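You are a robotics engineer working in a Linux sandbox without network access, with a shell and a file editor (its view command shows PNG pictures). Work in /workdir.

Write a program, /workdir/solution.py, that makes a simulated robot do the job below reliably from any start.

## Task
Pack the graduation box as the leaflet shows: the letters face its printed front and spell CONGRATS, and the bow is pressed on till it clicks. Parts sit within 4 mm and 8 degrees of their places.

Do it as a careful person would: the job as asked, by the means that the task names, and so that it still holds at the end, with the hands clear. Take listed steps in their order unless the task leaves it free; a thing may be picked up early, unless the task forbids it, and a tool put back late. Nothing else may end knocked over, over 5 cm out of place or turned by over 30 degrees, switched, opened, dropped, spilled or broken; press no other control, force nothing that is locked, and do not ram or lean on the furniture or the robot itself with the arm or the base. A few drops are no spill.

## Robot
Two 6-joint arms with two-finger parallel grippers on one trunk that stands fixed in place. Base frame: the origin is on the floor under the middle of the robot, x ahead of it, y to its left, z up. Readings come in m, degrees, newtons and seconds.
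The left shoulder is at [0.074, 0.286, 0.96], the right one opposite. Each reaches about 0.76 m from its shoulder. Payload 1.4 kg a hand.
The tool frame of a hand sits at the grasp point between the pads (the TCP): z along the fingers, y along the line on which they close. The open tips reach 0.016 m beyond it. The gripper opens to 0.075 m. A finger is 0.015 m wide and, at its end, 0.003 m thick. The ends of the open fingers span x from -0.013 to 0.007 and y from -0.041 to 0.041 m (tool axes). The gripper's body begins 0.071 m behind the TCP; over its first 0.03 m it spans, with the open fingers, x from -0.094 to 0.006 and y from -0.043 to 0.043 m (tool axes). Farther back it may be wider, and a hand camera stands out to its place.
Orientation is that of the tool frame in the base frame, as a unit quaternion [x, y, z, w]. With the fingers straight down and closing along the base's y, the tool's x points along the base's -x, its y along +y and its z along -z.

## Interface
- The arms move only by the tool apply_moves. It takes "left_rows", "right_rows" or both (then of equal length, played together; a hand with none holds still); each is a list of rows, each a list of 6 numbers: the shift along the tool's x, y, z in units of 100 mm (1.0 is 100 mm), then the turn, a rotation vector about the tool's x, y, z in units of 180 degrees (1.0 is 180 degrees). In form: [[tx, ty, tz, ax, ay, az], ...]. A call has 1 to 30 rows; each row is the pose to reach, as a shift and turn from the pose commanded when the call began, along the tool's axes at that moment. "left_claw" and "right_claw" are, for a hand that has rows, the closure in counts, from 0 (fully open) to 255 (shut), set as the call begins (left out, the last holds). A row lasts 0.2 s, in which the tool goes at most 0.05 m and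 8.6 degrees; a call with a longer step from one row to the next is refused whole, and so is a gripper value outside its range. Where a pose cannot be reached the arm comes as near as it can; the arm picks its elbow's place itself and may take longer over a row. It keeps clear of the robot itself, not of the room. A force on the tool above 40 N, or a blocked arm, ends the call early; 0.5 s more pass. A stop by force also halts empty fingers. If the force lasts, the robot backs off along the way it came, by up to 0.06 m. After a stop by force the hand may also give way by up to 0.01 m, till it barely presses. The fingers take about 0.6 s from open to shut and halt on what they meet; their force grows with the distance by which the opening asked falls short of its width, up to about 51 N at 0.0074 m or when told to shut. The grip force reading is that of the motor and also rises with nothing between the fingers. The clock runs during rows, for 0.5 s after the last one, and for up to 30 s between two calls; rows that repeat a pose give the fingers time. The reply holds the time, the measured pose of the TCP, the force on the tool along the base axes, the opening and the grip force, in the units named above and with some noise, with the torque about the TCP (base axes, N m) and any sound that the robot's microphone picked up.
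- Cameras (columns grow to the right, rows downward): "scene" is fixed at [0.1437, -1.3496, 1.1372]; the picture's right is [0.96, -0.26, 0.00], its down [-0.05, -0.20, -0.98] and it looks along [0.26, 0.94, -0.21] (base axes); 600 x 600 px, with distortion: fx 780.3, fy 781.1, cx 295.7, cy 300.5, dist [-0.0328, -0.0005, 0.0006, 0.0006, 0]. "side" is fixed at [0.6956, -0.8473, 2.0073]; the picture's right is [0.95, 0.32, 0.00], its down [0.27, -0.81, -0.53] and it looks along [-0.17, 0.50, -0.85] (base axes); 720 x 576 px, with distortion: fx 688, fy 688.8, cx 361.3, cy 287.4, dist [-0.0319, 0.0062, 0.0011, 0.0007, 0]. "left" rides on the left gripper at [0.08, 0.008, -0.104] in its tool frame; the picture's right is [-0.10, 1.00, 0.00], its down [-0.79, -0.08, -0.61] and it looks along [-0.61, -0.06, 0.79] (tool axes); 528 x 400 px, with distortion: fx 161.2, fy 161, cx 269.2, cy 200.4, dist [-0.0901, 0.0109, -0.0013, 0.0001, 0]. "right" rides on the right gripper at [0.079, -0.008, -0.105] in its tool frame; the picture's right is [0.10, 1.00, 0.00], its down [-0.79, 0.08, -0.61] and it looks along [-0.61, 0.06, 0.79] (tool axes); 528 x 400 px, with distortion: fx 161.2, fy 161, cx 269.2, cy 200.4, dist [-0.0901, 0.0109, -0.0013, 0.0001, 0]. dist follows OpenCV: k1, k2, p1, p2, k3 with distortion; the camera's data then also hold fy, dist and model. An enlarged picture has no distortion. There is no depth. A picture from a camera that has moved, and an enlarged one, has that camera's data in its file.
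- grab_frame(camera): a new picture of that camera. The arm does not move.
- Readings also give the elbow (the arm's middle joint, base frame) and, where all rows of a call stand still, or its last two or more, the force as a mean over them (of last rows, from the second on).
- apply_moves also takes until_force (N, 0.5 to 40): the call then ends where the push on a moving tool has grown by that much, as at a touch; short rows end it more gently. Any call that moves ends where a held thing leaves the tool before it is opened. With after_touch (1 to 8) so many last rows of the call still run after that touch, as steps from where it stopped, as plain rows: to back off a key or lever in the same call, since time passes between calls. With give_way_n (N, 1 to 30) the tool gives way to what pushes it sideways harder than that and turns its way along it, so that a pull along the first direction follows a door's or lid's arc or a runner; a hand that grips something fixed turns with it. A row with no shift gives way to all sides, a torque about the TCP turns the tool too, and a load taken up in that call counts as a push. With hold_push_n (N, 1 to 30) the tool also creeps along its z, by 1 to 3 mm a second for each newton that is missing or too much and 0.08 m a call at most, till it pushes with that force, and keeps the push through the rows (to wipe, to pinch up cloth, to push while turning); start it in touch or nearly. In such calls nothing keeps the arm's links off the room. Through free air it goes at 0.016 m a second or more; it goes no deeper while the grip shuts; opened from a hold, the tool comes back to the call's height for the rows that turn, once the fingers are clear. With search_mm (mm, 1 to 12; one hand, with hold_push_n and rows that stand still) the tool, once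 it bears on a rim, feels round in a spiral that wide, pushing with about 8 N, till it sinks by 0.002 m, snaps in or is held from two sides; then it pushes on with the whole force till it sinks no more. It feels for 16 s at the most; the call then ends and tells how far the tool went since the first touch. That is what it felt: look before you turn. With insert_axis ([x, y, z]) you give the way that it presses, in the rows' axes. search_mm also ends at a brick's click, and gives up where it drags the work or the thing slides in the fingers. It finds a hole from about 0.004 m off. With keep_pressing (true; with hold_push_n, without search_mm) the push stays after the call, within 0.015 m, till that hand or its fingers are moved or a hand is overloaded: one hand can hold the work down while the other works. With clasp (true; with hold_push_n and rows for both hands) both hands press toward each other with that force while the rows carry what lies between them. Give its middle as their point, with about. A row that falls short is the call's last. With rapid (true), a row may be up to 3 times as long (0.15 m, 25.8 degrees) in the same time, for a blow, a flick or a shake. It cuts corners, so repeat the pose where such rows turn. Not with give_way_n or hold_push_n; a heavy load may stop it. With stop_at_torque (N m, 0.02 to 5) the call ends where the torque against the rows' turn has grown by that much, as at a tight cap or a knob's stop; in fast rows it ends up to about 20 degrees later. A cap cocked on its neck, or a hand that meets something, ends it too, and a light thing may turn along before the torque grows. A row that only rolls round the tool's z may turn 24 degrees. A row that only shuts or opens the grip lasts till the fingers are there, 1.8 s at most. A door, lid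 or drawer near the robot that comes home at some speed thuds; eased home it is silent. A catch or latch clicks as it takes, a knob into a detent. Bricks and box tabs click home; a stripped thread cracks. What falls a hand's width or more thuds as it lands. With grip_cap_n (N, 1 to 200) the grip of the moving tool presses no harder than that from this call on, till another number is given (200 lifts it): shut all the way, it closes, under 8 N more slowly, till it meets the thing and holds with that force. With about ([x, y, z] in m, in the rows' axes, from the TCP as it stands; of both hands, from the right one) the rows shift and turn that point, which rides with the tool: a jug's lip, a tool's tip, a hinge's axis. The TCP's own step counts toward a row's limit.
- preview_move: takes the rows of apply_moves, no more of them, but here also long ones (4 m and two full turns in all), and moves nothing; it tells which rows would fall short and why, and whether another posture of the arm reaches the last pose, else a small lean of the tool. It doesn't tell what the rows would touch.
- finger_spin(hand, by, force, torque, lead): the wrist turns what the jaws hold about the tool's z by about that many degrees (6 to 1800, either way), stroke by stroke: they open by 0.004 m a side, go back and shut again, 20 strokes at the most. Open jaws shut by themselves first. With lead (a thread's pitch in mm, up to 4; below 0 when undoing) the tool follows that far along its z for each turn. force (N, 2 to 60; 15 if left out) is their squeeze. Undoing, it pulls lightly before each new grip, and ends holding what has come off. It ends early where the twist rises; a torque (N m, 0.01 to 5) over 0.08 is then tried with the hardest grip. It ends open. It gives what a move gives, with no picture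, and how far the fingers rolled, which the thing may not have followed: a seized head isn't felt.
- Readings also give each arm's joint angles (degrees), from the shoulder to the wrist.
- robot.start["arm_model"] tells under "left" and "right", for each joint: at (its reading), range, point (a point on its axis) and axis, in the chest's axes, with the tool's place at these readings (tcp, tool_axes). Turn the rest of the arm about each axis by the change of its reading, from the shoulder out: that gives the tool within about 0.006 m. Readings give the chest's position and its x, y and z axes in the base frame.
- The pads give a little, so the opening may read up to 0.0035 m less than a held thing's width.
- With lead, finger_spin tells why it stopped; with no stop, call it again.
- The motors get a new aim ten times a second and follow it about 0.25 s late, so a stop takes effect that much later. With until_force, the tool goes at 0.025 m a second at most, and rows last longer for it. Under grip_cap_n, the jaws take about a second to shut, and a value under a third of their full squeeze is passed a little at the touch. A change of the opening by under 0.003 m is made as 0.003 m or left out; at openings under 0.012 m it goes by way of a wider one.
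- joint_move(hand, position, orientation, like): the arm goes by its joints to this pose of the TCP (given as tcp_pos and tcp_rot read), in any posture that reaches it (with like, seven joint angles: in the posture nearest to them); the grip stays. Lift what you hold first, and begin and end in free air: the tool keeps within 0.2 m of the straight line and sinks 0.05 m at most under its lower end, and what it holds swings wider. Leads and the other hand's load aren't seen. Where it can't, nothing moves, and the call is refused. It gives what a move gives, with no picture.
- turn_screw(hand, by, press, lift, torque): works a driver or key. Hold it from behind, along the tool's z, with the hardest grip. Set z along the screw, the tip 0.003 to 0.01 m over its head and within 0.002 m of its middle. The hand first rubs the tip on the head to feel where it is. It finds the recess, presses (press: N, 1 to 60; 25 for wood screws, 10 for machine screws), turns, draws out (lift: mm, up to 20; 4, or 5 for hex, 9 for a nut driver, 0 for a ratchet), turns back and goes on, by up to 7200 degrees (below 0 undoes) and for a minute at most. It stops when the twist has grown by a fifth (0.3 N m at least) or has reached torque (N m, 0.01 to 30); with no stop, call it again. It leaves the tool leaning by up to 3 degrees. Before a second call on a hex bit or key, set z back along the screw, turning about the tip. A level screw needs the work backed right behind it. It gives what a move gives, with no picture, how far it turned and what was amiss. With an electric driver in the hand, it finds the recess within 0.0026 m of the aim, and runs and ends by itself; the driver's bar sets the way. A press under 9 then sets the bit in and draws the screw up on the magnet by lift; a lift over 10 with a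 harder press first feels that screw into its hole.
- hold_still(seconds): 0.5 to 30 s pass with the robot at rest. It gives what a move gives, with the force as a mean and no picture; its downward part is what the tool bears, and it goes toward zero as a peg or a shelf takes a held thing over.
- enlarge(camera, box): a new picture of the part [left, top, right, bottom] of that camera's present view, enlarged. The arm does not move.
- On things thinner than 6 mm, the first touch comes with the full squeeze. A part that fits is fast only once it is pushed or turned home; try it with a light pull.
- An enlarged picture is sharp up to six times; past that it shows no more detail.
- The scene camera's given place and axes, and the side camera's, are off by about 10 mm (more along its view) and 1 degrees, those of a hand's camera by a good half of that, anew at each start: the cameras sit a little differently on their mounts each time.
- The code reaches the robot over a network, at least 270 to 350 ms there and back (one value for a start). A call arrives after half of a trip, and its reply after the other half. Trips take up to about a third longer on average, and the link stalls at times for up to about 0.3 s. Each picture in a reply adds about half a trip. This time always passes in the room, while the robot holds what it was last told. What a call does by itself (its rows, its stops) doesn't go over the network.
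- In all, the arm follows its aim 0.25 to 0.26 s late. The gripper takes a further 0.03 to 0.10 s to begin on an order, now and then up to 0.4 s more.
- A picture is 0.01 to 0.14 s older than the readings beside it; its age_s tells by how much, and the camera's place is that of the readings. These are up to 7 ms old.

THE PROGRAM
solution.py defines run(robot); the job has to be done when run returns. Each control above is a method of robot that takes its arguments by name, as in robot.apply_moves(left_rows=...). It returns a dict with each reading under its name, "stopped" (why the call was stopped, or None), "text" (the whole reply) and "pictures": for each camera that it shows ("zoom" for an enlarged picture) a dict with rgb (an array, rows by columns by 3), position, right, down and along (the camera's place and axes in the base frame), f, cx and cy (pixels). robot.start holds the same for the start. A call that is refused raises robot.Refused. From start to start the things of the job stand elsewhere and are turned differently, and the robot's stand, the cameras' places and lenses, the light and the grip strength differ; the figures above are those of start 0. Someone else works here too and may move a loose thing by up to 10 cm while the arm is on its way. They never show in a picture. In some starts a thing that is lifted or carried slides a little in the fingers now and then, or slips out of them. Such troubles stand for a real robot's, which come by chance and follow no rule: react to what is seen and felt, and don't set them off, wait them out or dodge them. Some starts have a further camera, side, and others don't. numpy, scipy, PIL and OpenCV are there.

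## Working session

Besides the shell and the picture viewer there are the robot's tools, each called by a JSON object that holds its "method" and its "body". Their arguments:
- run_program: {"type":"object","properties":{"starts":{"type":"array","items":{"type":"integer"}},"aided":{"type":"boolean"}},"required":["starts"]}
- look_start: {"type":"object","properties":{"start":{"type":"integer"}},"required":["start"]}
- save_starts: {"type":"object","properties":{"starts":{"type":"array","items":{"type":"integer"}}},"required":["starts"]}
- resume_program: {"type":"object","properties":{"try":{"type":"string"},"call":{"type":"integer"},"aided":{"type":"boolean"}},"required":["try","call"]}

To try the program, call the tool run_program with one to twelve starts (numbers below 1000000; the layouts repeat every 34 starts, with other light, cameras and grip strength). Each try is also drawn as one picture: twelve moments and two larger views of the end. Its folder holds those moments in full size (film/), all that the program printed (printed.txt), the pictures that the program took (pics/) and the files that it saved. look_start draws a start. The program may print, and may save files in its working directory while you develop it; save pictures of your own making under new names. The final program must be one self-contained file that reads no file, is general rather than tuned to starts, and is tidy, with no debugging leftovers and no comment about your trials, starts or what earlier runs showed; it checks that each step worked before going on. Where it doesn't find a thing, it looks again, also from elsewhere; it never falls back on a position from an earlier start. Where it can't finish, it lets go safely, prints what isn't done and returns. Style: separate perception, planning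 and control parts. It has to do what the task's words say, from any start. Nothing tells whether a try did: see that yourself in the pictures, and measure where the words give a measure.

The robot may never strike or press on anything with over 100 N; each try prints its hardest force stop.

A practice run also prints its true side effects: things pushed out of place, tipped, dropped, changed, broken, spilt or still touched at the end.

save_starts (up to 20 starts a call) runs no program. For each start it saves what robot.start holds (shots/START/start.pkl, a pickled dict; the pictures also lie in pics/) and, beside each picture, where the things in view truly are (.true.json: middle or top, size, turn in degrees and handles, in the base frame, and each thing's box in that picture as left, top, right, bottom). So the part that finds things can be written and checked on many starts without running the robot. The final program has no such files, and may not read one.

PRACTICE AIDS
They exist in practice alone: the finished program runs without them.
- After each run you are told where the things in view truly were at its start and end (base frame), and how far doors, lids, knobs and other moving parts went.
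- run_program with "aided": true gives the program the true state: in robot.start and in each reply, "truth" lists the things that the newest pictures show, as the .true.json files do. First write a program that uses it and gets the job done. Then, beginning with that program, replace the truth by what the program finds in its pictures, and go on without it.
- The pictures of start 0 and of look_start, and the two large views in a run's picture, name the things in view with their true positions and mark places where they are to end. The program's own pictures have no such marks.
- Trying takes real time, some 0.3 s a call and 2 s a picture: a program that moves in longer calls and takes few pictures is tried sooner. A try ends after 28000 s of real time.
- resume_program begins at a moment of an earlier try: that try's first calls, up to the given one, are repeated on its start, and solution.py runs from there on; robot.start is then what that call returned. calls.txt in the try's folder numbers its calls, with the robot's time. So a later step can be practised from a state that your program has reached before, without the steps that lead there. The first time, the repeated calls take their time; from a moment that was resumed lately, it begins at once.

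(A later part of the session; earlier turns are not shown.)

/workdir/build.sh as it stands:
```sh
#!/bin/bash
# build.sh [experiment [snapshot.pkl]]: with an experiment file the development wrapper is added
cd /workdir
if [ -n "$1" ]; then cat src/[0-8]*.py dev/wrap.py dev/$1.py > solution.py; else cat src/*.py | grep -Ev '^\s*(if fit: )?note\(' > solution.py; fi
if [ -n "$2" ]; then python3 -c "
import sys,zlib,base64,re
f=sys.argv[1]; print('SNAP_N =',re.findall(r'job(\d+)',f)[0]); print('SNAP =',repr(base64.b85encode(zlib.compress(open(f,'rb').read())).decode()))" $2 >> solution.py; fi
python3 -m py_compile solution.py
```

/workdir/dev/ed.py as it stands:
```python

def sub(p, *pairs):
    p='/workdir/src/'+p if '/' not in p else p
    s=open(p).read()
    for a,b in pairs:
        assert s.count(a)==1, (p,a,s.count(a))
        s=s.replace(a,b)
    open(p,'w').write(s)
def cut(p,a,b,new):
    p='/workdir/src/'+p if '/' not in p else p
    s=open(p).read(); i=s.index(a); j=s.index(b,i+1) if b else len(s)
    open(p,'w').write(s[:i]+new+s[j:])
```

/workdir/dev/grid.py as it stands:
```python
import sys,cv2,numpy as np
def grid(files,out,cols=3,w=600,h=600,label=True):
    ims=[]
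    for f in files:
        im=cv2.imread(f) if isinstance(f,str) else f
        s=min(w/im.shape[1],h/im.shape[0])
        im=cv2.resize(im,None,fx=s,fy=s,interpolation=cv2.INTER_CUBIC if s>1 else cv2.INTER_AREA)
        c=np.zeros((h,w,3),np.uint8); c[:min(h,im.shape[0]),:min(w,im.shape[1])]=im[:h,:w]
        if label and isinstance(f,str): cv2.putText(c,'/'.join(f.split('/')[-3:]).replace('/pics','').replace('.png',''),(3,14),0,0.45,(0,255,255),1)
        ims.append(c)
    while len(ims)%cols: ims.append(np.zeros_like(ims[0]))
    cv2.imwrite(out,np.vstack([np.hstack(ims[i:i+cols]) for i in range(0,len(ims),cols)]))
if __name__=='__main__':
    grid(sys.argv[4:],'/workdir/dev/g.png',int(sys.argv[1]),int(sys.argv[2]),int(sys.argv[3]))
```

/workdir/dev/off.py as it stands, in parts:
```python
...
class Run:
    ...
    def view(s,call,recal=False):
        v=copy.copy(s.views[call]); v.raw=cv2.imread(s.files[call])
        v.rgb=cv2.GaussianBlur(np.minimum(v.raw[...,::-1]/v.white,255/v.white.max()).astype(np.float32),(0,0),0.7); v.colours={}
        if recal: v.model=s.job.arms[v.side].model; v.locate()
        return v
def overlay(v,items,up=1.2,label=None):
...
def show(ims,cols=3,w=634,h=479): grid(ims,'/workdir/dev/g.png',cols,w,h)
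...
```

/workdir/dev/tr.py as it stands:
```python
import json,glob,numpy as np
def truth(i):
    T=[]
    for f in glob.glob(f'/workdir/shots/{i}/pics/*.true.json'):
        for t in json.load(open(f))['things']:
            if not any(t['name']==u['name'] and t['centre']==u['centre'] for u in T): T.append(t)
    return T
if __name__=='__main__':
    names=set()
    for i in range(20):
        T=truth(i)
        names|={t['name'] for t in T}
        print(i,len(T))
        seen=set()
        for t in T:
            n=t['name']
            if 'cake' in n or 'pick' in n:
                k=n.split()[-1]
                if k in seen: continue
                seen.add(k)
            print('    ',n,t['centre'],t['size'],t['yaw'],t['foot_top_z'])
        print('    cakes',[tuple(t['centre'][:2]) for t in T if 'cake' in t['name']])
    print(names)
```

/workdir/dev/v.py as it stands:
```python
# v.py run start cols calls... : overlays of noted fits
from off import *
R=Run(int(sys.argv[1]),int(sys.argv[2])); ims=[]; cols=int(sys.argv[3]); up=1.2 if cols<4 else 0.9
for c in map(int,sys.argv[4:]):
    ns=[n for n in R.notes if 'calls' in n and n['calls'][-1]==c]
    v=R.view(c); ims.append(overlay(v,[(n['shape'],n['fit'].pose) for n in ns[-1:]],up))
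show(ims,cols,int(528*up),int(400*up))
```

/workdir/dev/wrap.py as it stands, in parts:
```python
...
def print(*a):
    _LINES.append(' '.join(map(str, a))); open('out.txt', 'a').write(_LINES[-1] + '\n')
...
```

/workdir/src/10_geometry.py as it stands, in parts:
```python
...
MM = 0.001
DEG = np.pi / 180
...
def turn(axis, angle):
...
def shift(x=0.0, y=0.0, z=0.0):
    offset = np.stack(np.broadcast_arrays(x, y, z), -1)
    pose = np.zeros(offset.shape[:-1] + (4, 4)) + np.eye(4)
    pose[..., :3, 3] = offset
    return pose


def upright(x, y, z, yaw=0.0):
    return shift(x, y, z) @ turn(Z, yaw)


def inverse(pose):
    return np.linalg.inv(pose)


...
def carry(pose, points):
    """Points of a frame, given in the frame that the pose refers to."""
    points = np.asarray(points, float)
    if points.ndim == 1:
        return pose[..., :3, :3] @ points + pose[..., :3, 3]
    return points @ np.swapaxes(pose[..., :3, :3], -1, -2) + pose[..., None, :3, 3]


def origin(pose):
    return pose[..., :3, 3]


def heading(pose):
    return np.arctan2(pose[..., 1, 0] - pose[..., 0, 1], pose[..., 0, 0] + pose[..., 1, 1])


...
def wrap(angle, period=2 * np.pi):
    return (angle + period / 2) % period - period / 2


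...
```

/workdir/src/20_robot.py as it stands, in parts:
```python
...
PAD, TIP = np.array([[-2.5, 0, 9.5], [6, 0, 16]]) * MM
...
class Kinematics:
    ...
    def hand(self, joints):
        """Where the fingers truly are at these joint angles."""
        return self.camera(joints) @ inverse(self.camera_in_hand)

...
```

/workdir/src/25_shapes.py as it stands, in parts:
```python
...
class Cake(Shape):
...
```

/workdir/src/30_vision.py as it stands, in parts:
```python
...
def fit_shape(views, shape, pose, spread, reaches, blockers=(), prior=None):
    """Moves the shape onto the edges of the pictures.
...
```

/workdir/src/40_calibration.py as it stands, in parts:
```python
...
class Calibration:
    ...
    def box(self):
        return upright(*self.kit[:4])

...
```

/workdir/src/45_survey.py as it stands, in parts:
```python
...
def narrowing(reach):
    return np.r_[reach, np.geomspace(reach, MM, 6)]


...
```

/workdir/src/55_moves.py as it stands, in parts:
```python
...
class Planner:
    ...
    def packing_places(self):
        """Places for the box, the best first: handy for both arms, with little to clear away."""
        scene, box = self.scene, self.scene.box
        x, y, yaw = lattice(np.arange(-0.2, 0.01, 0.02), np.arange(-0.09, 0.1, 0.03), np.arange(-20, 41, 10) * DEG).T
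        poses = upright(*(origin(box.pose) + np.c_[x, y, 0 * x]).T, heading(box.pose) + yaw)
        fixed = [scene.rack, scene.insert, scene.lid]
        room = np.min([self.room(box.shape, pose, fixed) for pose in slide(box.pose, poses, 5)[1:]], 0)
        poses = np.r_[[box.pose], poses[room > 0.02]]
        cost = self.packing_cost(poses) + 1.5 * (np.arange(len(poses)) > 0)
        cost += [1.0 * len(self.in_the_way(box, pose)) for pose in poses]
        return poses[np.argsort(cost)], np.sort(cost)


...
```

```bash
cd /workdir/dev && python3 - <<'E'
from ed import *
sub('55_moves.py',("np.arange(-20, 41, 10) * DEG).T\n        poses = upright(*(origin(box.pose)","np.arange(-20, 31, 10) * DEG).T\n        poses = upright(*(origin(box.pose)"),("+ 1.5 * (np.arange(len(poses)) > 0)","+ 4 * (np.arange(len(poses)) > 0)"))
E
python3 t48.py; cd .. && ./build.sh x7
```

```text
== 0 box [ 0.521 -0.014] 5 -> [ 0.521 -0.014] 5 cost 7.1 (stay 7.1) way 0 drag 0.2 ins 5.0/7.4 2.7s
== 1 box [0.505 0.024] -1 -> [ 0.425 -0.006] 29 cost 8.8 (stay 9.1) way 2 drag 0.2 ins 1.8/3.3 3.4s
== 2 box [ 0.635 -0.004] -17 -> [ 0.475 -0.004] 3 cost 10.5 (stay 36.6) way 1 drag 1.0 ins inf/inf tow [40. 36. 32. 28. 24. 20. 16. 12.  8.] [-0.145  0.017] turn -7 ins 2.9/4.1 5.6s
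== 3 box [ 0.535 -0.022] 4 -> [ 0.535 -0.022] 4 cost 8.3 (stay 8.3) way 0 drag 0.3 ins 6.7/8.1 2.3s
== 4 box [ 0.498 -0.105] -7 -> [ 0.498 -0.105] -7 cost 7.4 (stay 7.4) way 0 drag 0.1 ins 2.5/2.9 1.5s
== 5 box [0.632 0.032] 9 -> [0.552 0.062] 29 cost 15.0 (stay 26.2) way 2 drag 1.0 ins inf/11.9 2.9s
== 6 box [ 0.59  -0.058] -21 -> [ 0.45  -0.028] 9 cost 10.5 (stay 18.8) way 3 drag 0.3 ins 3.0/3.9 5.4s
== 7 box [ 0.639 -0.089] 3 -> [ 0.479 -0.029] 33 cost 12.8 (stay 28.4) way 4 drag 0.8 ins 1.4/2.3 4.4s
== 8 box [ 0.586 -0.077] -7 -> [ 0.426 -0.077] 3 cost 10.7 (stay 15.9) way 3 drag 0.3 ins 3.5/4.9 4.1s
== 9 box [0.586 0.103] 2 -> [0.506 0.103] 22 cost 13.1 (stay 31.3) way 1 drag 0.4 ins inf/inf tow [52. 48. 48. 44. 40. 36. 32. 28. 24.] [-0.131 -0.018] turn -28 ins 2.9/4.6 3.9s
== 10 box [ 0.599 -0.028] -23 -> [ 0.439 -0.028] 7 cost 9.4 (stay 32.5) way 2 drag 0.4 ins 5.7/8.4 3.9s
== 11 box [ 0.597 -0.036] 11 -> [ 0.437 -0.036] 31 cost 9.8 (stay 12.5) way 3 drag 0.6 ins inf/5.8 6.6s
== 12 box [ 0.423 -0.09 ] -4 -> [ 0.423 -0.09 ] -4 cost 4.6 (stay 4.6) way 0 drag 0.1 ins 2.3/3.1 2.2s
== 14 box [ 0.544 -0.021] -3 -> [ 0.424 -0.021] 7 cost 10.4 (stay 10.6) way 3 drag 0.2 ins 6.8/8.5 4.6s
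== 15 box [0.586 0.038] 2 -> [ 0.486 -0.022] 12 cost 12.8 (stay 19.9) way 3 drag 0.7 ins inf/inf tow [44. 44. 36. 32. 32. 28. 28.] [-0.074 -0.031] turn 26 ins 7.5/13.2 5.1s
== 17 box [ 0.606 -0.003] 12 -> [ 0.486 -0.003] 12 cost 10.5 (stay 12.9) way 2 drag 0.7 ins 2.9/7.5 3.2s
```

{"method": "run_program", "body": {"starts": [12,2], "aided": true}}

```text
start 12: the program ran to its end; ended at 331 s after 154 calls; force stops 0; side effects: none; picture: runs/030_start12/film.png
truly, at the start (base frame, m): graduation gift box middle [0.423, -0.09, 0.752], turned -93.0 degrees; card insert middle [0.598, -0.406, 0.757], turned -8.0 degrees; chocolate bite cake middle [0.313, 0.147, 0.76], turned -104.0 degrees; lemon bite cake middle [0.283, 0.466, 0.76], turned 104.0 degrees; red velvet bite cake middle [0.226, -0.186, 0.76], turned 102.0 degrees; lemon bite cake middle [0.288, 0.065, 0.76], turned 174.0 degrees; lemon bite cake middle [0.242, 0.283, 0.76], turned 19.0 degrees; red velvet bite cake middle [0.276, 0.354, 0.76], turned -10.0 degrees; lemon bite cake middle [0.559, -0.056, 0.76], turned 84.0 degrees; chocolate bite cake middle [0.386, 0.393, 0.76], turned 8.0 degrees; red letter pick middle [0.266, -0.42, 0.772], turned -118.0 degrees; orange letter pick middle [0.289, -0.491, 0.772], turned -118.0 degrees; yellow letter pick middle [0.314, -0.329, 0.772], turned -118.0 degrees; green letter pick middle [0.338, -0.4, 0.772], turned -118.0 degrees; teal letter pick middle [0.242, -0.466, 0.772], turned -118.0 degrees; blue letter pick middle [0.362, -0.354, 0.772], turned -118.0 degrees
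truly, at the end (base frame, m): graduation gift box middle [0.423, -0.089, 0.752], turned -93.0 degrees; card insert middle [0.424, -0.089, 0.761], turned 87.0 degrees; chocolate bite cake middle [0.313, 0.147, 0.76], turned -104.0 degrees; lemon bite cake middle [0.283, 0.466, 0.76], turned 104.0 degrees; red velvet bite cake middle [0.226, -0.186, 0.76], turned 102.0 degrees; lemon bite cake middle [0.288, 0.065, 0.76], turned 174.0 degrees; lemon bite cake middle [0.242, 0.283, 0.76], turned 19.0 degrees; red velvet bite cake middle [0.276, 0.354, 0.76], turned -10.0 degrees; lemon bite cake middle [0.559, -0.056, 0.76], turned 84.0 degrees; chocolate bite cake middle [0.463, 0.002, 0.77], turned -18.0 degrees; red letter pick middle [0.266, -0.42, 0.772], turned -118.0 degrees; orange letter pick middle [0.289, -0.491, 0.772], turned -118.0 degrees; yellow letter pick middle [0.314, -0.329, 0.772], turned -118.0 degrees; green letter pick middle [0.338, -0.4, 0.772], turned -118.0 degrees; teal letter pick middle [0.242, -0.466, 0.772], turned -118.0 degrees; blue letter pick middle [0.362, -0.354, 0.772], turned -118.0 degrees
[115] lost chocolate cake; [141] lost chocolate cake; TROUBLE the chocolate cake was not found again

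start 2: the program ran to its end; ended at 447 s after 211 calls; force stops 0; side effects: none; picture: runs/030_start2/film.png
truly, at the start (base frame, m): graduation gift box middle [0.634, -0.003, 0.75], turned 73.0 degrees; card insert middle [0.733, -0.425, 0.754], turned 22.0 degrees; chocolate bite cake middle [0.527, 0.239, 0.757], turned 108.0 degrees; lemon bite cake middle [0.444, 0.358, 0.757], turned 125.0 degrees; red velvet bite cake middle [0.41, 0.181, 0.757], turned -19.0 degrees; lemon bite cake middle [0.44, 0.253, 0.757], turned 87.0 degrees; lemon bite cake middle [0.596, 0.327, 0.757], turned 127.0 degrees; red velvet bite cake middle [0.602, 0.469, 0.757], turned 39.0 degrees; lemon bite cake middle [0.479, 0.073, 0.757], turned -180.0 degrees; chocolate bite cake middle [0.468, 0.435, 0.757], turned 133.0 degrees; red letter pick middle [0.429, -0.283, 0.768], turned -96.0 degrees; orange letter pick middle [0.474, -0.338, 0.768], turned -96.0 degrees; yellow letter pick middle [0.44, -0.186, 0.768], turned -96.0 degrees; green letter pick middle [0.485, -0.241, 0.768], turned -96.0 degrees; teal letter pick middle [0.423, -0.332, 0.768], turned -96.0 degrees; blue letter pick middle [0.49, -0.192, 0.768], turned -96.0 degrees
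truly, at the end (base frame, m): graduation gift box middle [0.478, -0.003, 0.75], turned 102.0 degrees; card insert middle [0.733, -0.425, 0.754], turned 22.0 degrees; chocolate bite cake middle [0.527, 0.239, 0.757], turned 108.0 degrees; lemon bite cake middle [0.444, 0.358, 0.757], turned 125.0 degrees; red velvet bite cake middle [0.41, 0.181, 0.757], turned -19.0 degrees; lemon bite cake middle [0.44, 0.253, 0.757], turned 87.0 degrees; lemon bite cake middle [0.596, 0.327, 0.757], turned 127.0 degrees; red velvet bite cake middle [0.602, 0.469, 0.757], turned 39.0 degrees; lemon bite cake middle [0.484, 0.298, 0.757], turned -158.0 degrees; chocolate bite cake middle [0.468, 0.435, 0.757], turned 133.0 degrees; red letter pick middle [0.429, -0.283, 0.768], turned -96.0 degrees; orange letter pick middle [0.474, -0.338, 0.768], turned -96.0 degrees; yellow letter pick middle [0.44, -0.186, 0.768], turned -96.0 degrees; green letter pick middle [0.485, -0.241, 0.768], turned -96.0 degrees; teal letter pick middle [0.423, -0.332, 0.768], turned -96.0 degrees; blue letter pick middle [0.49, -0.192, 0.768], turned -96.0 degrees
[131] lost insert; [142] lost insert; [153] lost insert; [164] lost insert; [175] lost insert; [186] lost insert; [197] lost insert; [208] lost insert; TROUBLE a step kept failing
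```

```bash
cd /workdir && cat runs/030_start12/out.txt; echo; head -60 runs/030_start2/out.txt
```

```text
== insert right tilt 24 cost 2.3
[86] locate  insert     sup 1.00 n 391 d   3.2  -0.6   0.7 |  -0.2  -0.2   1.2 | truth   0.2  -1.5   0.9 yaw -89.8
[88] locate  insert     sup 1.00 n 285 d  -1.3  -0.7  -1.2 |  -0.3  -0.2  -0.0 | truth  -1.1  -2.2  -0.3 yaw -89.9
[90] down    insert     err   1.0  -0.0  -0.0 |  -0.1  -0.3   0.1 gap 46.5 grip 0.1 F   0.7  -0.3   0.8 J3 65
[92] locate  insert     sup 0.98 n 275 d  -0.2   0.3  -0.4 |  -0.3  -0.2   0.0 | truth  -1.4  -2.0  -0.7 yaw -89.9
[93] gripped insert     err   1.2  -0.9   0.2 |  -0.1  -0.3  -0.3 gap 11.2 grip 22.5 F  -1.4   0.1  -0.4 J3 65
[97] hold    insert     sup 0.95 n 267 d   0.2  -0.1  -0.0 |   0.3  -0.1  -0.3 | truth   0.9  -1.0  -1.7 yaw 89.4
[98] locate  box        sup 1.00 n  87 d   0.4   1.2   0.5 |  -0.0  -0.1  -0.1 | truth   0.5   0.5   0.8 yaw 89.4
[98] miss    insert     max 1.3 z 151.3 153.4
[99] hover   insert     err   0.5  -0.5   0.4 |   0.1  -0.0  -0.1 gap 11.2 grip 22.6 F  -0.1  -0.7   0.2 J3 99
[101] hold    insert     sup 0.98 n 265 d  -0.1   0.1   0.1 |   0.1  -0.1   0.0 | truth  -0.9  -0.5  -0.3 yaw 89.4
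[102] locate  box        sup 0.00 n   2 d   0.0   0.0  -0.5 |   0.0   0.0  -0.0 | truth   0.6   0.5   0.3 yaw 89.4
[102] miss    insert     max 1.2 z  -0.1   0.8
[103] seated  insert     err   0.0   0.2  -0.1 |   0.1  -0.0   0.1 gap 11.2 grip 22.7 F   0.5  -0.4   1.6 J3 101
[107] locate  insert     sup 1.00 n 163 d   0.6  -0.6  -1.5 |   0.2   0.0  -0.1 | truth   0.1  -0.9  -1.1 yaw 89.3
[107] result  insert       0.3   0.5  -1.5 yaw -0.1 True
== chocolate cake left tilt 20 cost 0.7
[113] locate  chocolate  sup 0.91 n 247 d   0.2   0.3   0.4 |   0.2  -0.4   0.4 | truth   3.2   0.4   0.1 yaw 22.4
[115] locate  chocolate  sup 0.00 n 232 d   0.0   0.0  -0.4 |   0.0   0.0   0.0 | truth  37.3  75.5  -0.2 yaw 20.4
[115] LOST chocolate cake
[118] again   chocolate  sup 0.91 n 173 d   6.8  -0.5  -0.8 |   0.1  -0.2 -12.6 | truth   3.8   0.5  -1.1 yaw 22.4
== chocolate cake left tilt 20 cost 0.7
[120] locate  chocolate  sup 0.91 n 250 d   0.3   0.2   1.2 |   0.1  -0.4   0.2 | truth   3.9   0.7   0.2 yaw -22.5
[122] locate  chocolate  sup 0.81 n 235 d  -2.1  -0.8  -1.3 |   0.1   0.0   0.1 | truth   2.0  -0.1  -1.1 yaw -22.4
[124] down    chocolate  err  -1.0   0.5   0.0 |   0.2  -0.0  -0.2 gap 63.0 grip 0.0 F   0.7  -0.6   1.6 J3 138
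[126] locate  chocolate  sup 0.73 n 203 d   0.2   0.0  -0.6 |   0.3   0.4   0.2 | truth   2.3  -0.2  -1.7 yaw -22.2
[127] gripped chocolate  err  -0.9   0.6   0.5 |   0.4  -0.0  -0.5 gap 38.2 grip 3.6 F   0.2   0.0   1.8 J3 138
[131] hold    chocolate  sup 0.65 n 135 d   2.4  -4.6  -2.9 |  -1.2   0.5   3.0 | truth   3.0  -5.6  -4.2 yaw -20.7
[132] locate  box        sup 1.00 n 215 d  -0.8  -0.8  -1.5 |   0.0  -0.0  -0.1 | truth  -0.3  -0.3  -0.7 yaw 89.3
[132] miss    chocolate  max 2.6 z  47.0  47.0
[133] hover   chocolate  err  -1.0   0.8  -0.9 |   0.1   0.1   0.2 gap 38.2 grip 3.8 F   0.5  -0.4   1.8 J3 74
[135] hold    chocolate  sup 0.64 n 138 d   0.1  -0.2  -0.1 |  -0.3   0.1   0.2 | truth   3.6  -5.2  -4.9 yaw -20.4
[136] locate  box        sup 1.00 n 232 d  -0.7   0.2  -0.8 |   0.1  -0.0   0.0 | truth  -1.0  -0.1  -1.6 yaw 89.3
[136] miss    chocolate  max 0.6 z  -0.5  -0.5
[137] seated  chocolate  err   4.2   1.3   3.6 |   0.1  -1.2  -0.0 gap 38.2 grip 2.9 F   0.4  -0.1   0.9 J3 75
[141] locate  chocolate  sup 0.18 n 237 d  -4.2  -2.3  -1.2 |   0.1  -0.3   6.8 | truth  -1.4  -6.9   0.4 yaw 21.1
[141] LOST chocolate cake
[150] again   chocolate  sup 0.08 n 158 d  -4.2   7.6   2.2 |  -0.0   0.0  -0.5 | truth   4.8 -27.3   2.0 yaw 13.5
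[150] again   chocolate  sup 0.00 n 240 d   0.0   0.0   1.8 |   0.0   0.0   0.0 | truth 102.0  23.0   1.6 yaw 18.0
[152] again   chocolate  sup 0.08 n 226 d   6.6  14.1  -3.0 |  -0.0   0.0  -8.5 | truth  12.6 -20.9  -3.2 yaw 5.5
[152] again   chocolate  sup 0.08 n 262 d   5.4   1.2  -0.1 |  -0.0  -0.0   3.3 | truth  68.4 -65.7  -0.4 yaw 21.3
[152] again   chocolate  sup 0.03 n 177 d -10.6 -24.7   1.3 |   0.0  -0.0   4.2 | truth -184.6 -79.7   1.1 yaw 22.2
[152] again   chocolate  sup 0.08 n 100 d  30.3  22.5   3.4 |  -0.0  -0.0  -6.0 | truth  72.3 150.5   3.2 yaw 12.0
[154] again   chocolate  sup 0.08 n 226 d   6.6  14.1  -3.0 |  -0.0   0.0  -8.5 | truth  12.6 -20.9  -3.2 yaw 5.5
[154] again   chocolate  sup 0.00 n 190 d   0.0   0.0   1.8 |   0.0   0.0   0.0 | truth -174.0 -52.0   1.6 yaw 18.0
[154] again   chocolate  sup 0.00 n 281 d   0.0   0.0   1.8 |   0.0   0.0   0.0 | truth 102.0  23.0   1.6 yaw 18.0
[154] again   chocolate  sup 0.00 n 264 d   0.0   0.0   1.8 |   0.0   0.0   0.0 | truth  99.0  65.0   1.6 yaw 18.0

== lemon cake left tilt 12 cost 0.4
[86] locate  lemon cake sup 0.92 n 219 d  -1.9   2.0   1.4 |   0.1  -0.2   0.4 | truth  -0.2   1.5   0.4 yaw -22.1
[88] locate  lemon cake sup 0.88 n 248 d  -1.8   0.1  -2.2 |   0.0  -0.1   0.0 | truth  -1.9   1.6  -1.7 yaw -22.1
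[90] down    lemon cake err   2.0  -0.6   1.9 |   0.1  -0.6  -0.1 gap 60.1 grip 0.1 F  -0.5  -0.1   0.9 J3 73
[92] locate  lemon cake sup 0.85 n 227 d  -0.3   0.1  -0.4 |   0.3   0.3   0.1 | truth  -2.1   1.6  -2.2 yaw -22.0
[93] gripped lemon cake err   2.5  -0.6   2.4 |  -0.2  -0.5   0.2 gap 35.1 grip 3.4 F   0.0  -0.1   0.8 J3 73
[97] hold    lemon cake sup 0.59 n 158 d   7.9   0.7  -4.9 |   1.2  -2.9   0.9 | truth   4.2   0.3  -6.0 yaw -21.4
[97] miss    lemon cake max 9.5 z  44.4  44.4
[98] hover   lemon cake err   2.3  -1.2   1.6 |  -0.1  -0.4  -0.2 gap 35.1 grip 3.1 F  -0.5   0.5   0.9 J3 86
[100] hold    lemon cake sup 0.56 n 163 d   1.5   0.2  -1.1 |   0.7  -0.0  -0.9 | truth   5.5   0.4  -7.4 yaw -22.2
[100] miss    lemon cake max 4.4 z   0.5   0.5
[101] seated  lemon cake err  -0.2  -1.0  -0.3 |   0.1   0.0  -0.0 gap 35.1 grip 3.3 F   0.2   0.0   1.0 J3 88
[105] locate  lemon cake sup 0.86 n 264 d  -7.7  -0.5  -0.1 |   0.0  -0.2  -0.4 | truth  -1.9   0.5  -1.0 yaw -22.4
== box right tilt 24 cost 0.9
[110] locate  box        sup 1.00 n 281 d  -0.2  -1.6   1.2 |  -0.0  -0.1  -0.0 | truth  -0.3  -1.6   0.3 yaw -89.7
[112] locate  box        sup 1.00 n 279 d  -0.9   0.1  -1.9 |  -0.1  -0.1  -0.0 | truth  -1.2  -1.5  -1.6 yaw -89.7
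[114] down    box        err  -0.0   0.1  -0.6 |  -0.0  -0.3   0.1 gap 20.3 grip 0.0 F  -0.8   0.3   0.3 J3 60
[116] locate  box        sup 1.00 n 265 d  -0.6   0.1  -0.6 |  -0.2  -0.0  -0.0 | truth  -1.9  -1.4  -2.3 yaw -89.7
[117] gripped box        err   0.3  -1.2  -1.2 |  -0.2  -0.2  -0.4 gap 2.3 grip 26.8 F  -1.2  -0.2   0.5 J3 59
[122] locate  box        sup 1.00 n 270 d   1.2   0.7  -0.8 |  -0.0  -0.0  -0.2 | truth   0.3  -1.8  -1.8 yaw -89.6
== insert right tilt 56 cost 10.7
[125] locate  insert     sup 1.00 n 240 d   2.3  -2.2   0.7 |  -0.2  -0.4   1.6 | truth   2.2   0.9   0.3 yaw -89.4
[127] locate  insert     sup 0.86 n 283 d  -1.9  -0.1  -0.5 |  -0.1  -0.3   0.0 | truth   0.4   0.8  -0.2 yaw -89.4
[129] down    insert     err  -1.2   0.1  -2.2 |   0.2   0.3   0.1 gap 45.6 grip 0.1 F  -0.5   0.5   1.0 J3 27
[131] locate  insert     sup 0.67 n 380 d  -1.7  -0.8  -0.4 |  -0.0  -0.4   0.2 | truth  -1.3  -0.0  -0.6 yaw -89.2
[131] LOST insert
[134] again   insert     sup 0.93 n 219 d  -2.0  -1.5   2.0 |  -0.1  -0.3   1.4 | truth   0.9   1.5   1.6 yaw -89.6
== insert right tilt 56 cost 12.2
[136] locate  insert     sup 1.00 n 159 d   1.3   0.6   0.0 |  -0.1  -0.3   0.1 | truth   2.2   2.1   1.6 yaw -89.4
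[138] locate  insert     sup 0.88 n 287 d  -0.8  -0.7  -1.9 |  -0.1  -0.4   0.1 | truth   1.4   1.4  -0.3 yaw -89.3
[140] down    insert     err  -1.3  -0.2  -1.3 |   0.2   0.4  -0.1 gap 45.2 grip 0.0 F  -1.1   0.5   1.2 J3 26
[142] locate  insert     sup 0.64 n 382 d  -0.8  -0.4   0.4 |   0.3  -0.7   0.7 | truth   0.5   0.9   0.1 yaw -88.5
[142] LOST insert
[145] again   insert     sup 0.94 n 232 d  -1.7  -1.4   2.2 |  -0.1  -0.2   1.4 | truth   1.2   1.6   1.8 yaw -89.6
== insert right tilt 56 cost 12.4
[147] locate  insert     sup 1.00 n 169 d  -0.4   1.0   0.2 |  -0.1  -0.2   0.1 | truth   0.8   2.6   2.0 yaw -89.5
[149] locate  insert     sup 0.90 n 283 d   0.8  -1.8  -2.3 |  -0.1  -0.4   0.1 | truth   1.6   0.8  -0.3 yaw -89.4
[151] down    insert     err  -0.9   0.3  -2.3 |   0.3  -0.0   0.2 gap 45.6 grip 0.2 F  -3.3   0.7   1.9 J3 26
[153] locate  insert     sup 0.67 n 379 d  -2.6  -1.2  -0.1 |  -0.0  -0.3  -0.2 | truth  -1.0  -0.5  -0.4 yaw -89.6
[153] LOST insert
[156] again   insert     sup 0.95 n 225 d   0.3  -1.4   1.8 |  -0.1  -0.2   1.4 | truth   0.3   1.6   1.3 yaw -89.6
== insert right tilt 56 cost 11.6
[158] locate  insert     sup 1.00 n 175 d   2.9   0.3   0.7 |  -0.1  -0.3   0.2 | truth   3.2   1.9   2.0 yaw -89.4
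[160] locate  insert     sup 0.87 n 286 d  -2.4  -1.0  -2.5 |  -0.2  -0.3   0.0 | truth   0.8   0.9  -0.5 yaw -89.4
[162] down    insert     err   0.2   2.1   0.9 |  -0.1   0.0  -0.1 gap 44.9 grip 0.0 F  -3.6   1.0   1.5 J3 27
[164] locate  insert     sup 0.60 n 389 d   0.5   0.1   0.6 |   0.4  -0.7   1.1 | truth   1.2   0.8   0.1 yaw -88.3
[164] LOST insert
[167] again   insert     sup 0.94 n 228 d  -1.9  -1.5   2.2 |  -0.1  -0.2   1.4 | truth   1.0   1.6   1.8 yaw -89.6
== insert right tilt 56 cost 12.2
[169] locate  insert     sup 1.00 n 169 d   1.1   0.4   0.1 |  -0.2  -0.3   0.1 | truth   2.1   2.0   1.9 yaw -89.5
[171] locate  insert     sup 0.90 n 285 d  -0.8  -0.7  -2.2 |  -0.1  -0.4   0.1 | truth   1.3   1.3  -0.3 yaw -89.3
[173] down    insert     err   0.3  -0.9   2.9 |   0.0  -0.1  -0.0 gap 44.9 grip 0.1 F  -1.9  -0.4   1.2 J3 25
[175] locate  insert     sup 0.65 n 390 d  -0.1  -0.2   0.2 |   0.4  -0.9   0.8 | truth   1.1   0.9  -0.2 yaw -88.5
[175] LOST insert
[178] again   insert     sup 0.94 n 221 d  -1.8  -1.6   2.1 |  -0.1  -0.2   1.4 | truth   1.2   1.4   1.6 yaw -89.6
== insert right tilt 56 cost 12.4
[180] locate  insert     sup 1.00 n 168 d   1.4   0.7   0.0 |  -0.1  -0.3   0.1 | truth   2.6   2.1   1.6 yaw -89.4
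[182] locate  insert     sup 0.89 n 286 d  -1.5  -0.7  -2.4 |  -0.1  -0.3   0.2 | truth   1.0   1.4  -0.7 yaw -89.3
[184] down    insert     err  -0.9  -0.3  -1.0 |   0.1   0.0   0.2 gap 45.2 grip 0.0 F  -0.8  -0.5   0.8 J3 27
[186] locate  insert     sup 0.64 n 385 d  -3.7  -2.0   0.4 |  -0.3  -0.3  -0.9 | truth  -2.7  -0.5  -0.3 yaw 89.9
```

```bash
cd /workdir/dev && cat off.py && python3 v.py 30 12 3 126 131 135 141 150 152
```

```text
# offline helpers: loads the current sources and a run's views
import glob,os,sys,numpy as np,cv2,copy,time
exec(''.join(open(f).read() for f in sorted(glob.glob('/workdir/src/[0-8]*.py')))+open('/workdir/dev/wrap.py').read())
sys.path.insert(0,'/workdir/dev')
from grid import grid
from tr import truth
np.set_printoptions(precision=3,suppress=True,linewidth=170)
def rundir(n,st): return '/workdir/runs/%03d_start%d'%(n,st)
class Run:
    def __init__(s,n,st):
        s.d=rundir(n,st); s.st=st; L=undump(s.d+'/log.pkl'); s.views={v.call:v for v in L['views']}; s.moves=L['moves']; s.log=L['log']; s.notes=L.get('notes')
        s.files=sorted([f for f in glob.glob(s.d+'/pics/*_zoom.png')],key=lambda f:int(os.path.basename(f).split('_')[0]))
        s.files=dict(zip(sorted(s.views),s.files[-len(s.views):]))
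        s.job=undump(s.d+'/job.pkl') if os.path.exists(s.d+'/job.pkl') else None
    def view(s,call,recal=False):
        v=copy.copy(s.views[call]); v.raw=cv2.imread(s.files[call])
        v.rgb=cv2.GaussianBlur(np.minimum(v.raw[...,::-1]/v.white,255/v.white.max()).astype(np.float32),(0,0),0.7); v.colours={}
        if recal: v.model=s.job.arms[v.side].model; v.locate()
        return v
def overlay(v,items,up=1.2,label=None):
    im=cv2.resize(v.raw,None,fx=up,fy=up,interpolation=cv2.INTER_CUBIC)
    for it in items:
        shape,pose=it[:2]; col=it[2] if len(it)>2 else (0,0,255)
        for p,n,c in (visible_contour(v,shape,pose,()) if hasattr(shape,'contour') else [(shape,0,0)]):
            for q in v.project(carry(pose,p))[0]:
                if abs(q).max()<3000: cv2.circle(im,tuple(np.round((q+0.5)*up*4-2).astype(int)),3,col,-1,cv2.LINE_AA,2)
    cv2.putText(im,label or '%d %s'%(v.call,v.side),(3,14),0,0.5,(0,255,255),1)
    return im
def show(ims,cols=3,w=634,h=479): grid(ims,'/workdir/dev/g.png',cols,w,h)
SETS=sorted([(22,15),(22,17),(22,3),(22,14),(21,1),(21,7)]+[(24,i) for i in (0,2,4,5,6,8,9,10,11,12)],key=lambda x:x[1])
def survey(n,st):
    R=Run(n,st); return R,[R.view(v.call,True) for v in R.job.views],R.job.calibration
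def survey(n,st):
    R=Run(n,st); f=sorted(glob.glob(R.d+'/job*.pkl'),key=os.path.getmtime)[0]; R.job=undump(f); return R,[R.view(v.call,True) for v in R.job.views],R.job.calibration
del print
```

View /workdir/dev/g.png

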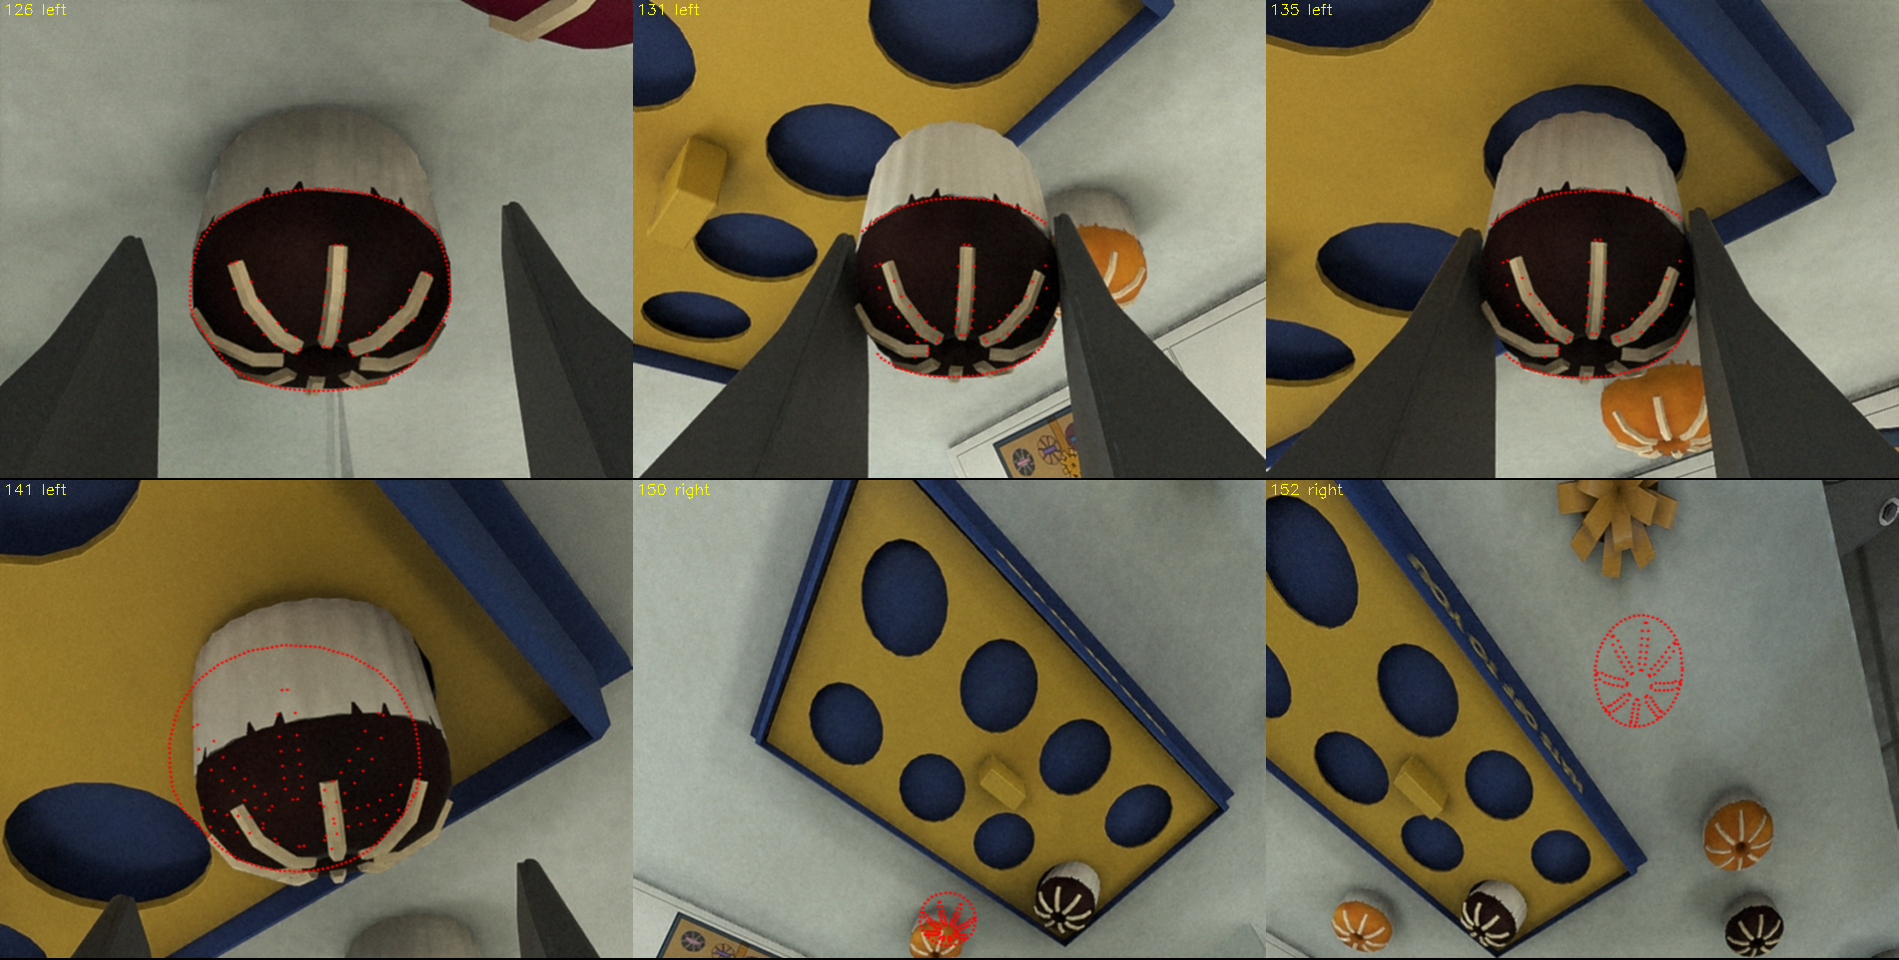

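```bash
cd /workdir/dev && cat > t50.py <<'E'
from off import *
for n,st in ((30,12),(30,2),(29,12)):
    R=Run(n,st)
    for N in R.notes:
        if N['kind']=='hold' and 'cake' in N['name']:
            v=R.view(N['calls'][0]); sh=Cake(N['shape'].unit/MM); t=N['truth']; pad=v.hand@shift(*PAD)
            print(n,st,N['calls'],N['name'],'gap %.1f'%(v.gap/MM),'scale %.3f'%(sh.unit/MM),'gap/width %.3f'%(v.gap/(44.8*sh.unit)))
            res=[]
            for sy in (1,.96,.93,.91,.89,.87,.85):
              for sx in (1,1.03,1.06):
               for sz in (1,1.03,1.06):
                b=N['before']; fr=upright(*carry(b,[0,0,.02]),heading(v.hand@turn(Y,np.pi)))
                S=fr@np.diag([sx,sy,sz,1])@inverse(fr)
                f=fit_shape([v],sh,S@b,[4*MM]*3+[6*DEG]*3,narrowing(4*MM)); p=inverse(S)@f.pose
                f2=fit_shape([v],sh,f.pose,[4*MM]*3+[6*DEG]*3,[.3*MM])
                res.append((round(f2.support,2),round(f.support,2),sx,sy,sz,(carry(p,[0,0,(t['foot_top_z'][1]-t['foot_top_z'][0])/2])-t['centre'])/MM))
            for r in sorted(res,key=lambda r:-r[0])[:3]: print('   ',*r)
E
python3 t50.py
```

```text
30 12 [131] chocolate cake gap 38.2 scale 0.992 gap/width 0.860
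    0.7 0.83 1 0.89 1.03 [ 1.38  -2.973 -2.732]
    0.67 0.83 1.06 0.93 1.06 [ 3.769 -6.7   -5.681]
    0.67 0.82 1 0.91 1.06 [ 2.631 -4.832 -4.242]
30 12 [135] chocolate cake gap 38.2 scale 0.992 gap/width 0.860
    0.67 0.82 1.06 0.91 1.06 [ 4.24  -5.601 -5.901]
    0.67 0.83 1.03 0.89 1.03 [ 2.135 -3.581 -3.833]
    0.67 0.83 1 0.87 1.03 [ 0.88  -2.314 -2.833]
30 2 [97] lemon cake gap 35.1 scale 0.936 gap/width 0.837
    0.76 0.88 1 0.89 1.06 [ 1.437 -0.025 -4.451]
    0.74 0.87 1.03 0.91 1.06 [ 3.223 -0.119 -5.987]
    0.74 0.86 1.06 0.91 1.03 [ 3.04  -0.105 -5.887]
30 2 [100] lemon cake gap 35.1 scale 0.936 gap/width 0.837
    0.76 0.9 1.06 0.93 1.06 [ 5.47   0.023 -8.325]
    0.76 0.89 1 0.89 1.03 [ 0.719  0.394 -3.802]
    0.74 0.88 1.06 0.91 1 [ 2.9    0.181 -5.475]
29 12 [122] chocolate cake gap 38.9 scale 0.991 gap/width 0.876
    0.72 0.85 1.03 0.91 1.03 [ 5.921  0.452 -4.696]
    0.71 0.86 1 0.91 1.06 [ 5.966  0.514 -4.822]
    0.71 0.87 1 0.89 1 [ 3.359  0.231 -2.247]
29 12 [128] chocolate cake gap 38.9 scale 0.991 gap/width 0.876
    0.07 0.07 1.06 0.96 1.06 [12.002  3.074 20.232]
    0.07 0.08 1.06 0.93 1 [13.714  1.496 18.44 ]
    0.07 0.08 1 0.91 1 [12.66   3.916 20.566]
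29 12 [132] chocolate cake gap 38.7 scale 0.991 gap/width 0.872
    0.11 0.16 1 0.96 1.03 [8.217 2.241 8.757]
    0.11 0.16 1 0.93 1.03 [ 7.738  2.107 10.031]
    0.11 0.16 1.03 0.93 1 [8.164 1.151 9.75 ]
29 12 [149] lemon cake gap 38.1 scale 0.991 gap/width 0.858
    0.61 0.81 1.03 0.91 1 [ 0.96   2.443 -1.89 ]
    0.6 0.82 1.06 0.93 1 [ 1.632  4.019 -4.122]
    0.6 0.79 1 0.91 1.03 [ 0.801  2.073 -1.44 ]
29 12 [155] lemon cake gap 38.1 scale 0.991 gap/width 0.858
    0.57 0.75 1.06 0.93 1 [ 1.306  1.822 -3.135]
    0.57 0.74 1.03 0.91 1 [ 0.204  0.557 -0.548]
    0.57 0.74 1.03 0.91 1.03 [ 0.454  0.797 -1.259]
29 12 [159] lemon cake gap 38.1 scale 0.991 gap/width 0.858
    0.54 0.71 1.03 0.91 1 [-0.327  1.382 -3.242]
    0.53 0.71 1.06 0.93 1 [ 0.778  2.534 -5.958]
    0.53 0.72 1.06 0.91 1 [ 0.347  2.063 -5.329]
29 12 [174] red velvet cake gap 38.9 scale 0.991 gap/width 0.876
    0.63 0.81 1.03 1 1.06 [ 3.041  4.182 -6.689]
    0.62 0.83 1.06 1 1.03 [ 3.203  4.368 -7.214]
    0.62 0.8 1 0.96 1 [ 0.063  1.84  -2.062]
29 12 [180] red velvet cake gap 38.9 scale 0.991 gap/width 0.876
    0.7 0.84 1 0.93 1 [-1.445  0.731  2.577]
    0.69 0.84 1.03 0.96 1 [ 0.63   0.773 -0.521]
    0.69 0.83 1.03 0.96 1.03 [ 0.979  0.762 -1.223]
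29 12 [184] red velvet cake gap 37.8 scale 0.991 gap/width 0.851
    0.57 0.72 1 0.93 1.03 [ 0.218 -0.472 -2.281]
    0.56 0.71 1 0.93 1 [-0.16  -0.511 -1.465]
    0.55 0.7 1 0.91 1 [-0.795 -0.572 -0.746]
```

```bash
cd /workdir/dev && cat > t51.py <<'E'
from off import *
ims=[]
for n,st,cs in ((30,12,[131]),(30,2,[97]),(29,12,[122,149,174,184])):
    R=Run(n,st)
    for N in R.notes:
        if N['kind']=='hold' and N['calls'][0] in cs:
            v=R.view(N['calls'][0]); sh=Cake(N['shape'].unit/MM); t=N['truth']
            b=N['before']; fr=upright(*carry(b,[0,0,.02]),heading(v.hand@turn(Y,np.pi)))
            S=fr@np.diag([1,v.gap/(44.8*sh.unit),1,1])@inverse(fr)
            f=fit_shape([v],sh,S@b,[4*MM]*3+[6*DEG]*3,narrowing(4*MM)); p=inverse(S)@f.pose
            print(n,st,N['calls'],round(f.support,2),(carry(p,[0,0,(t['foot_top_z'][1]-t['foot_top_z'][0])/2])-t['centre'])/MM,(carry(b,[0,0,(t['foot_top_z'][1]-t['foot_top_z'][0])/2])-t['centre'])/MM,'yaw rel',wrap(t['yaw']*DEG-heading(fr),np.pi)/DEG,t.get('size'))
            ims.append(overlay(v,[(sh,f.pose)],1.2))
show(ims)
E
python3 t51.py
```

```text
30 12 [131] 0.83 [-0.11  -0.744 -0.877] [ 0.34  -1.382 -1.283] yaw rel 9.297650073500776 [0.045, 0.045, 0.039]
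30 2 [97] 0.85 [-3.38   0.141 -0.288] [-2.767 -0.005 -1.116] yaw rel 22.085826357752058 [0.043, 0.043, 0.037]
29 12 [122] 0.85 [ 2.711  0.113 -1.742] [ 2.406 -0.338 -0.617] yaw rel -8.285835031686416 [0.045, 0.045, 0.039]
29 12 [149] 0.78 [-0.294 -0.367  1.774] [ 0.079 -0.585  1.888] yaw rel -66.97628901756981 [0.045, 0.045, 0.039]
29 12 [174] 0.65 [-2.604 -0.305  1.38 ] [-1.58   0.311  1.674] yaw rel 67.92307530768464 [0.045, 0.045, 0.039]
29 12 [184] 0.6 [-2.799 -0.548  1.704] [0.036 0.164 1.503] yaw rel 68.1036820104458 [0.045, 0.045, 0.039]
```

View /workdir/dev/g.png

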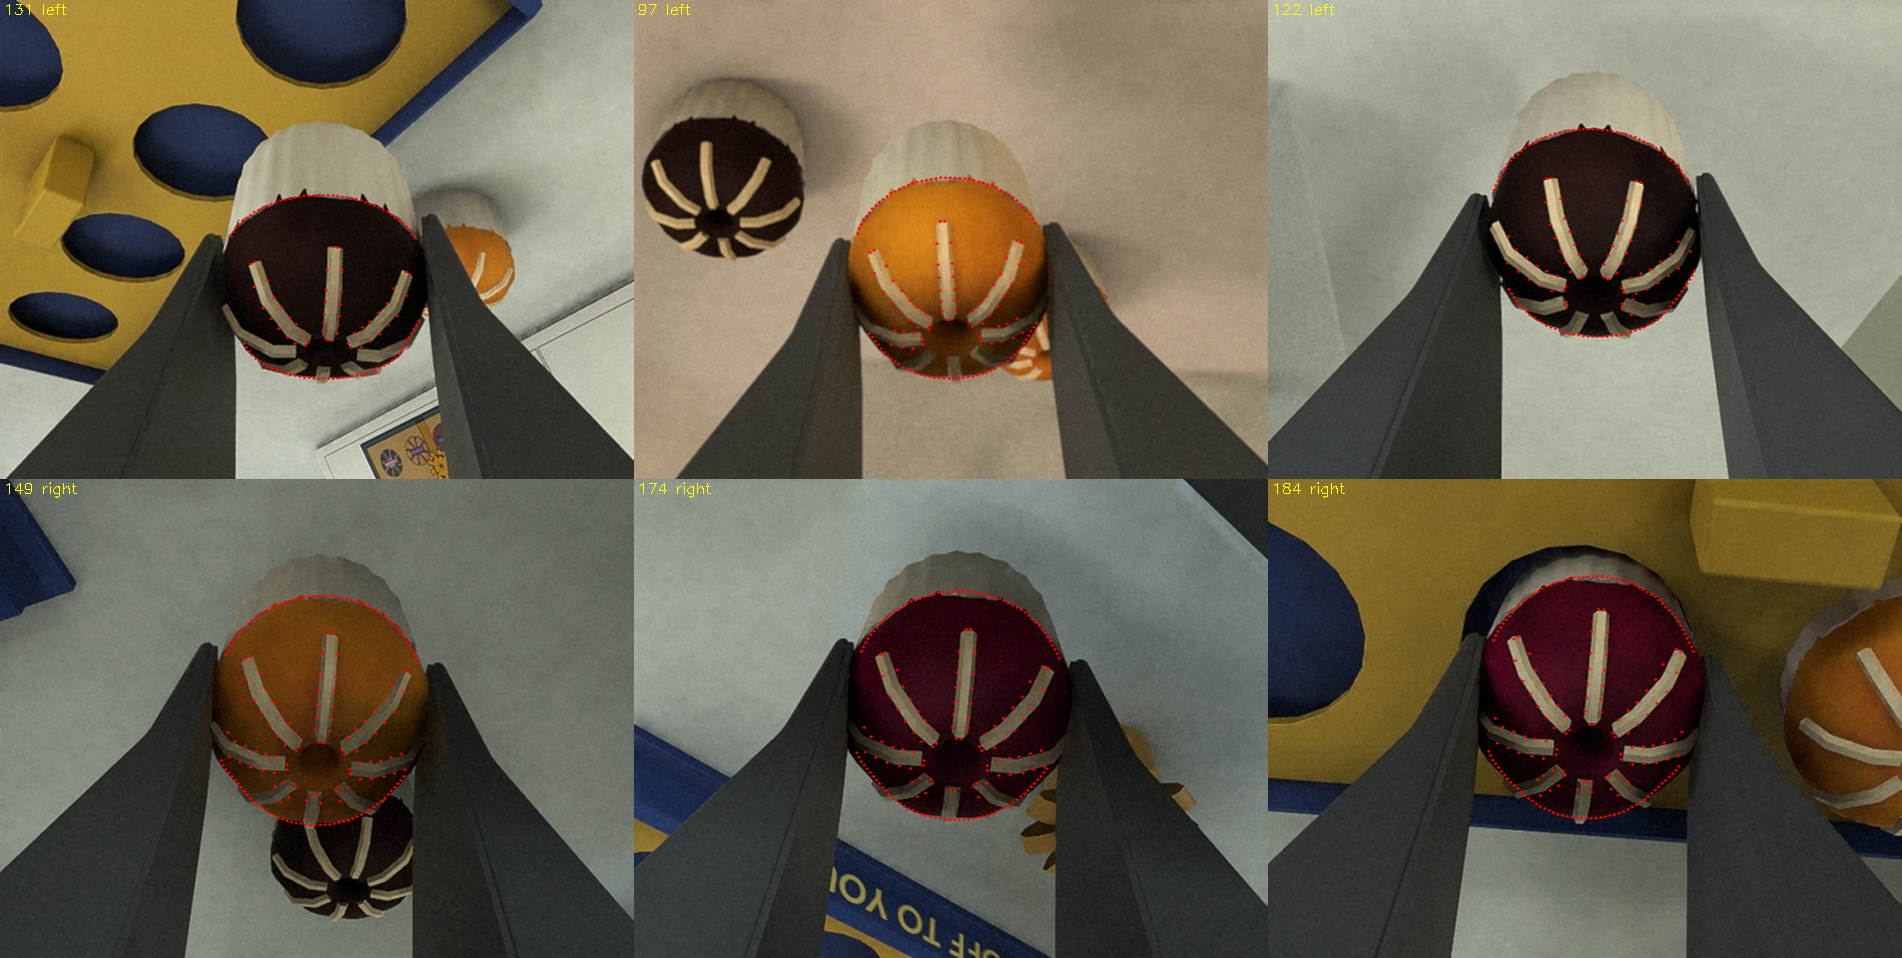

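```bash
cd /workdir/dev && python3 v.py 30 2 3 125 127 131 116 122 142
```

```text
(no output)
```

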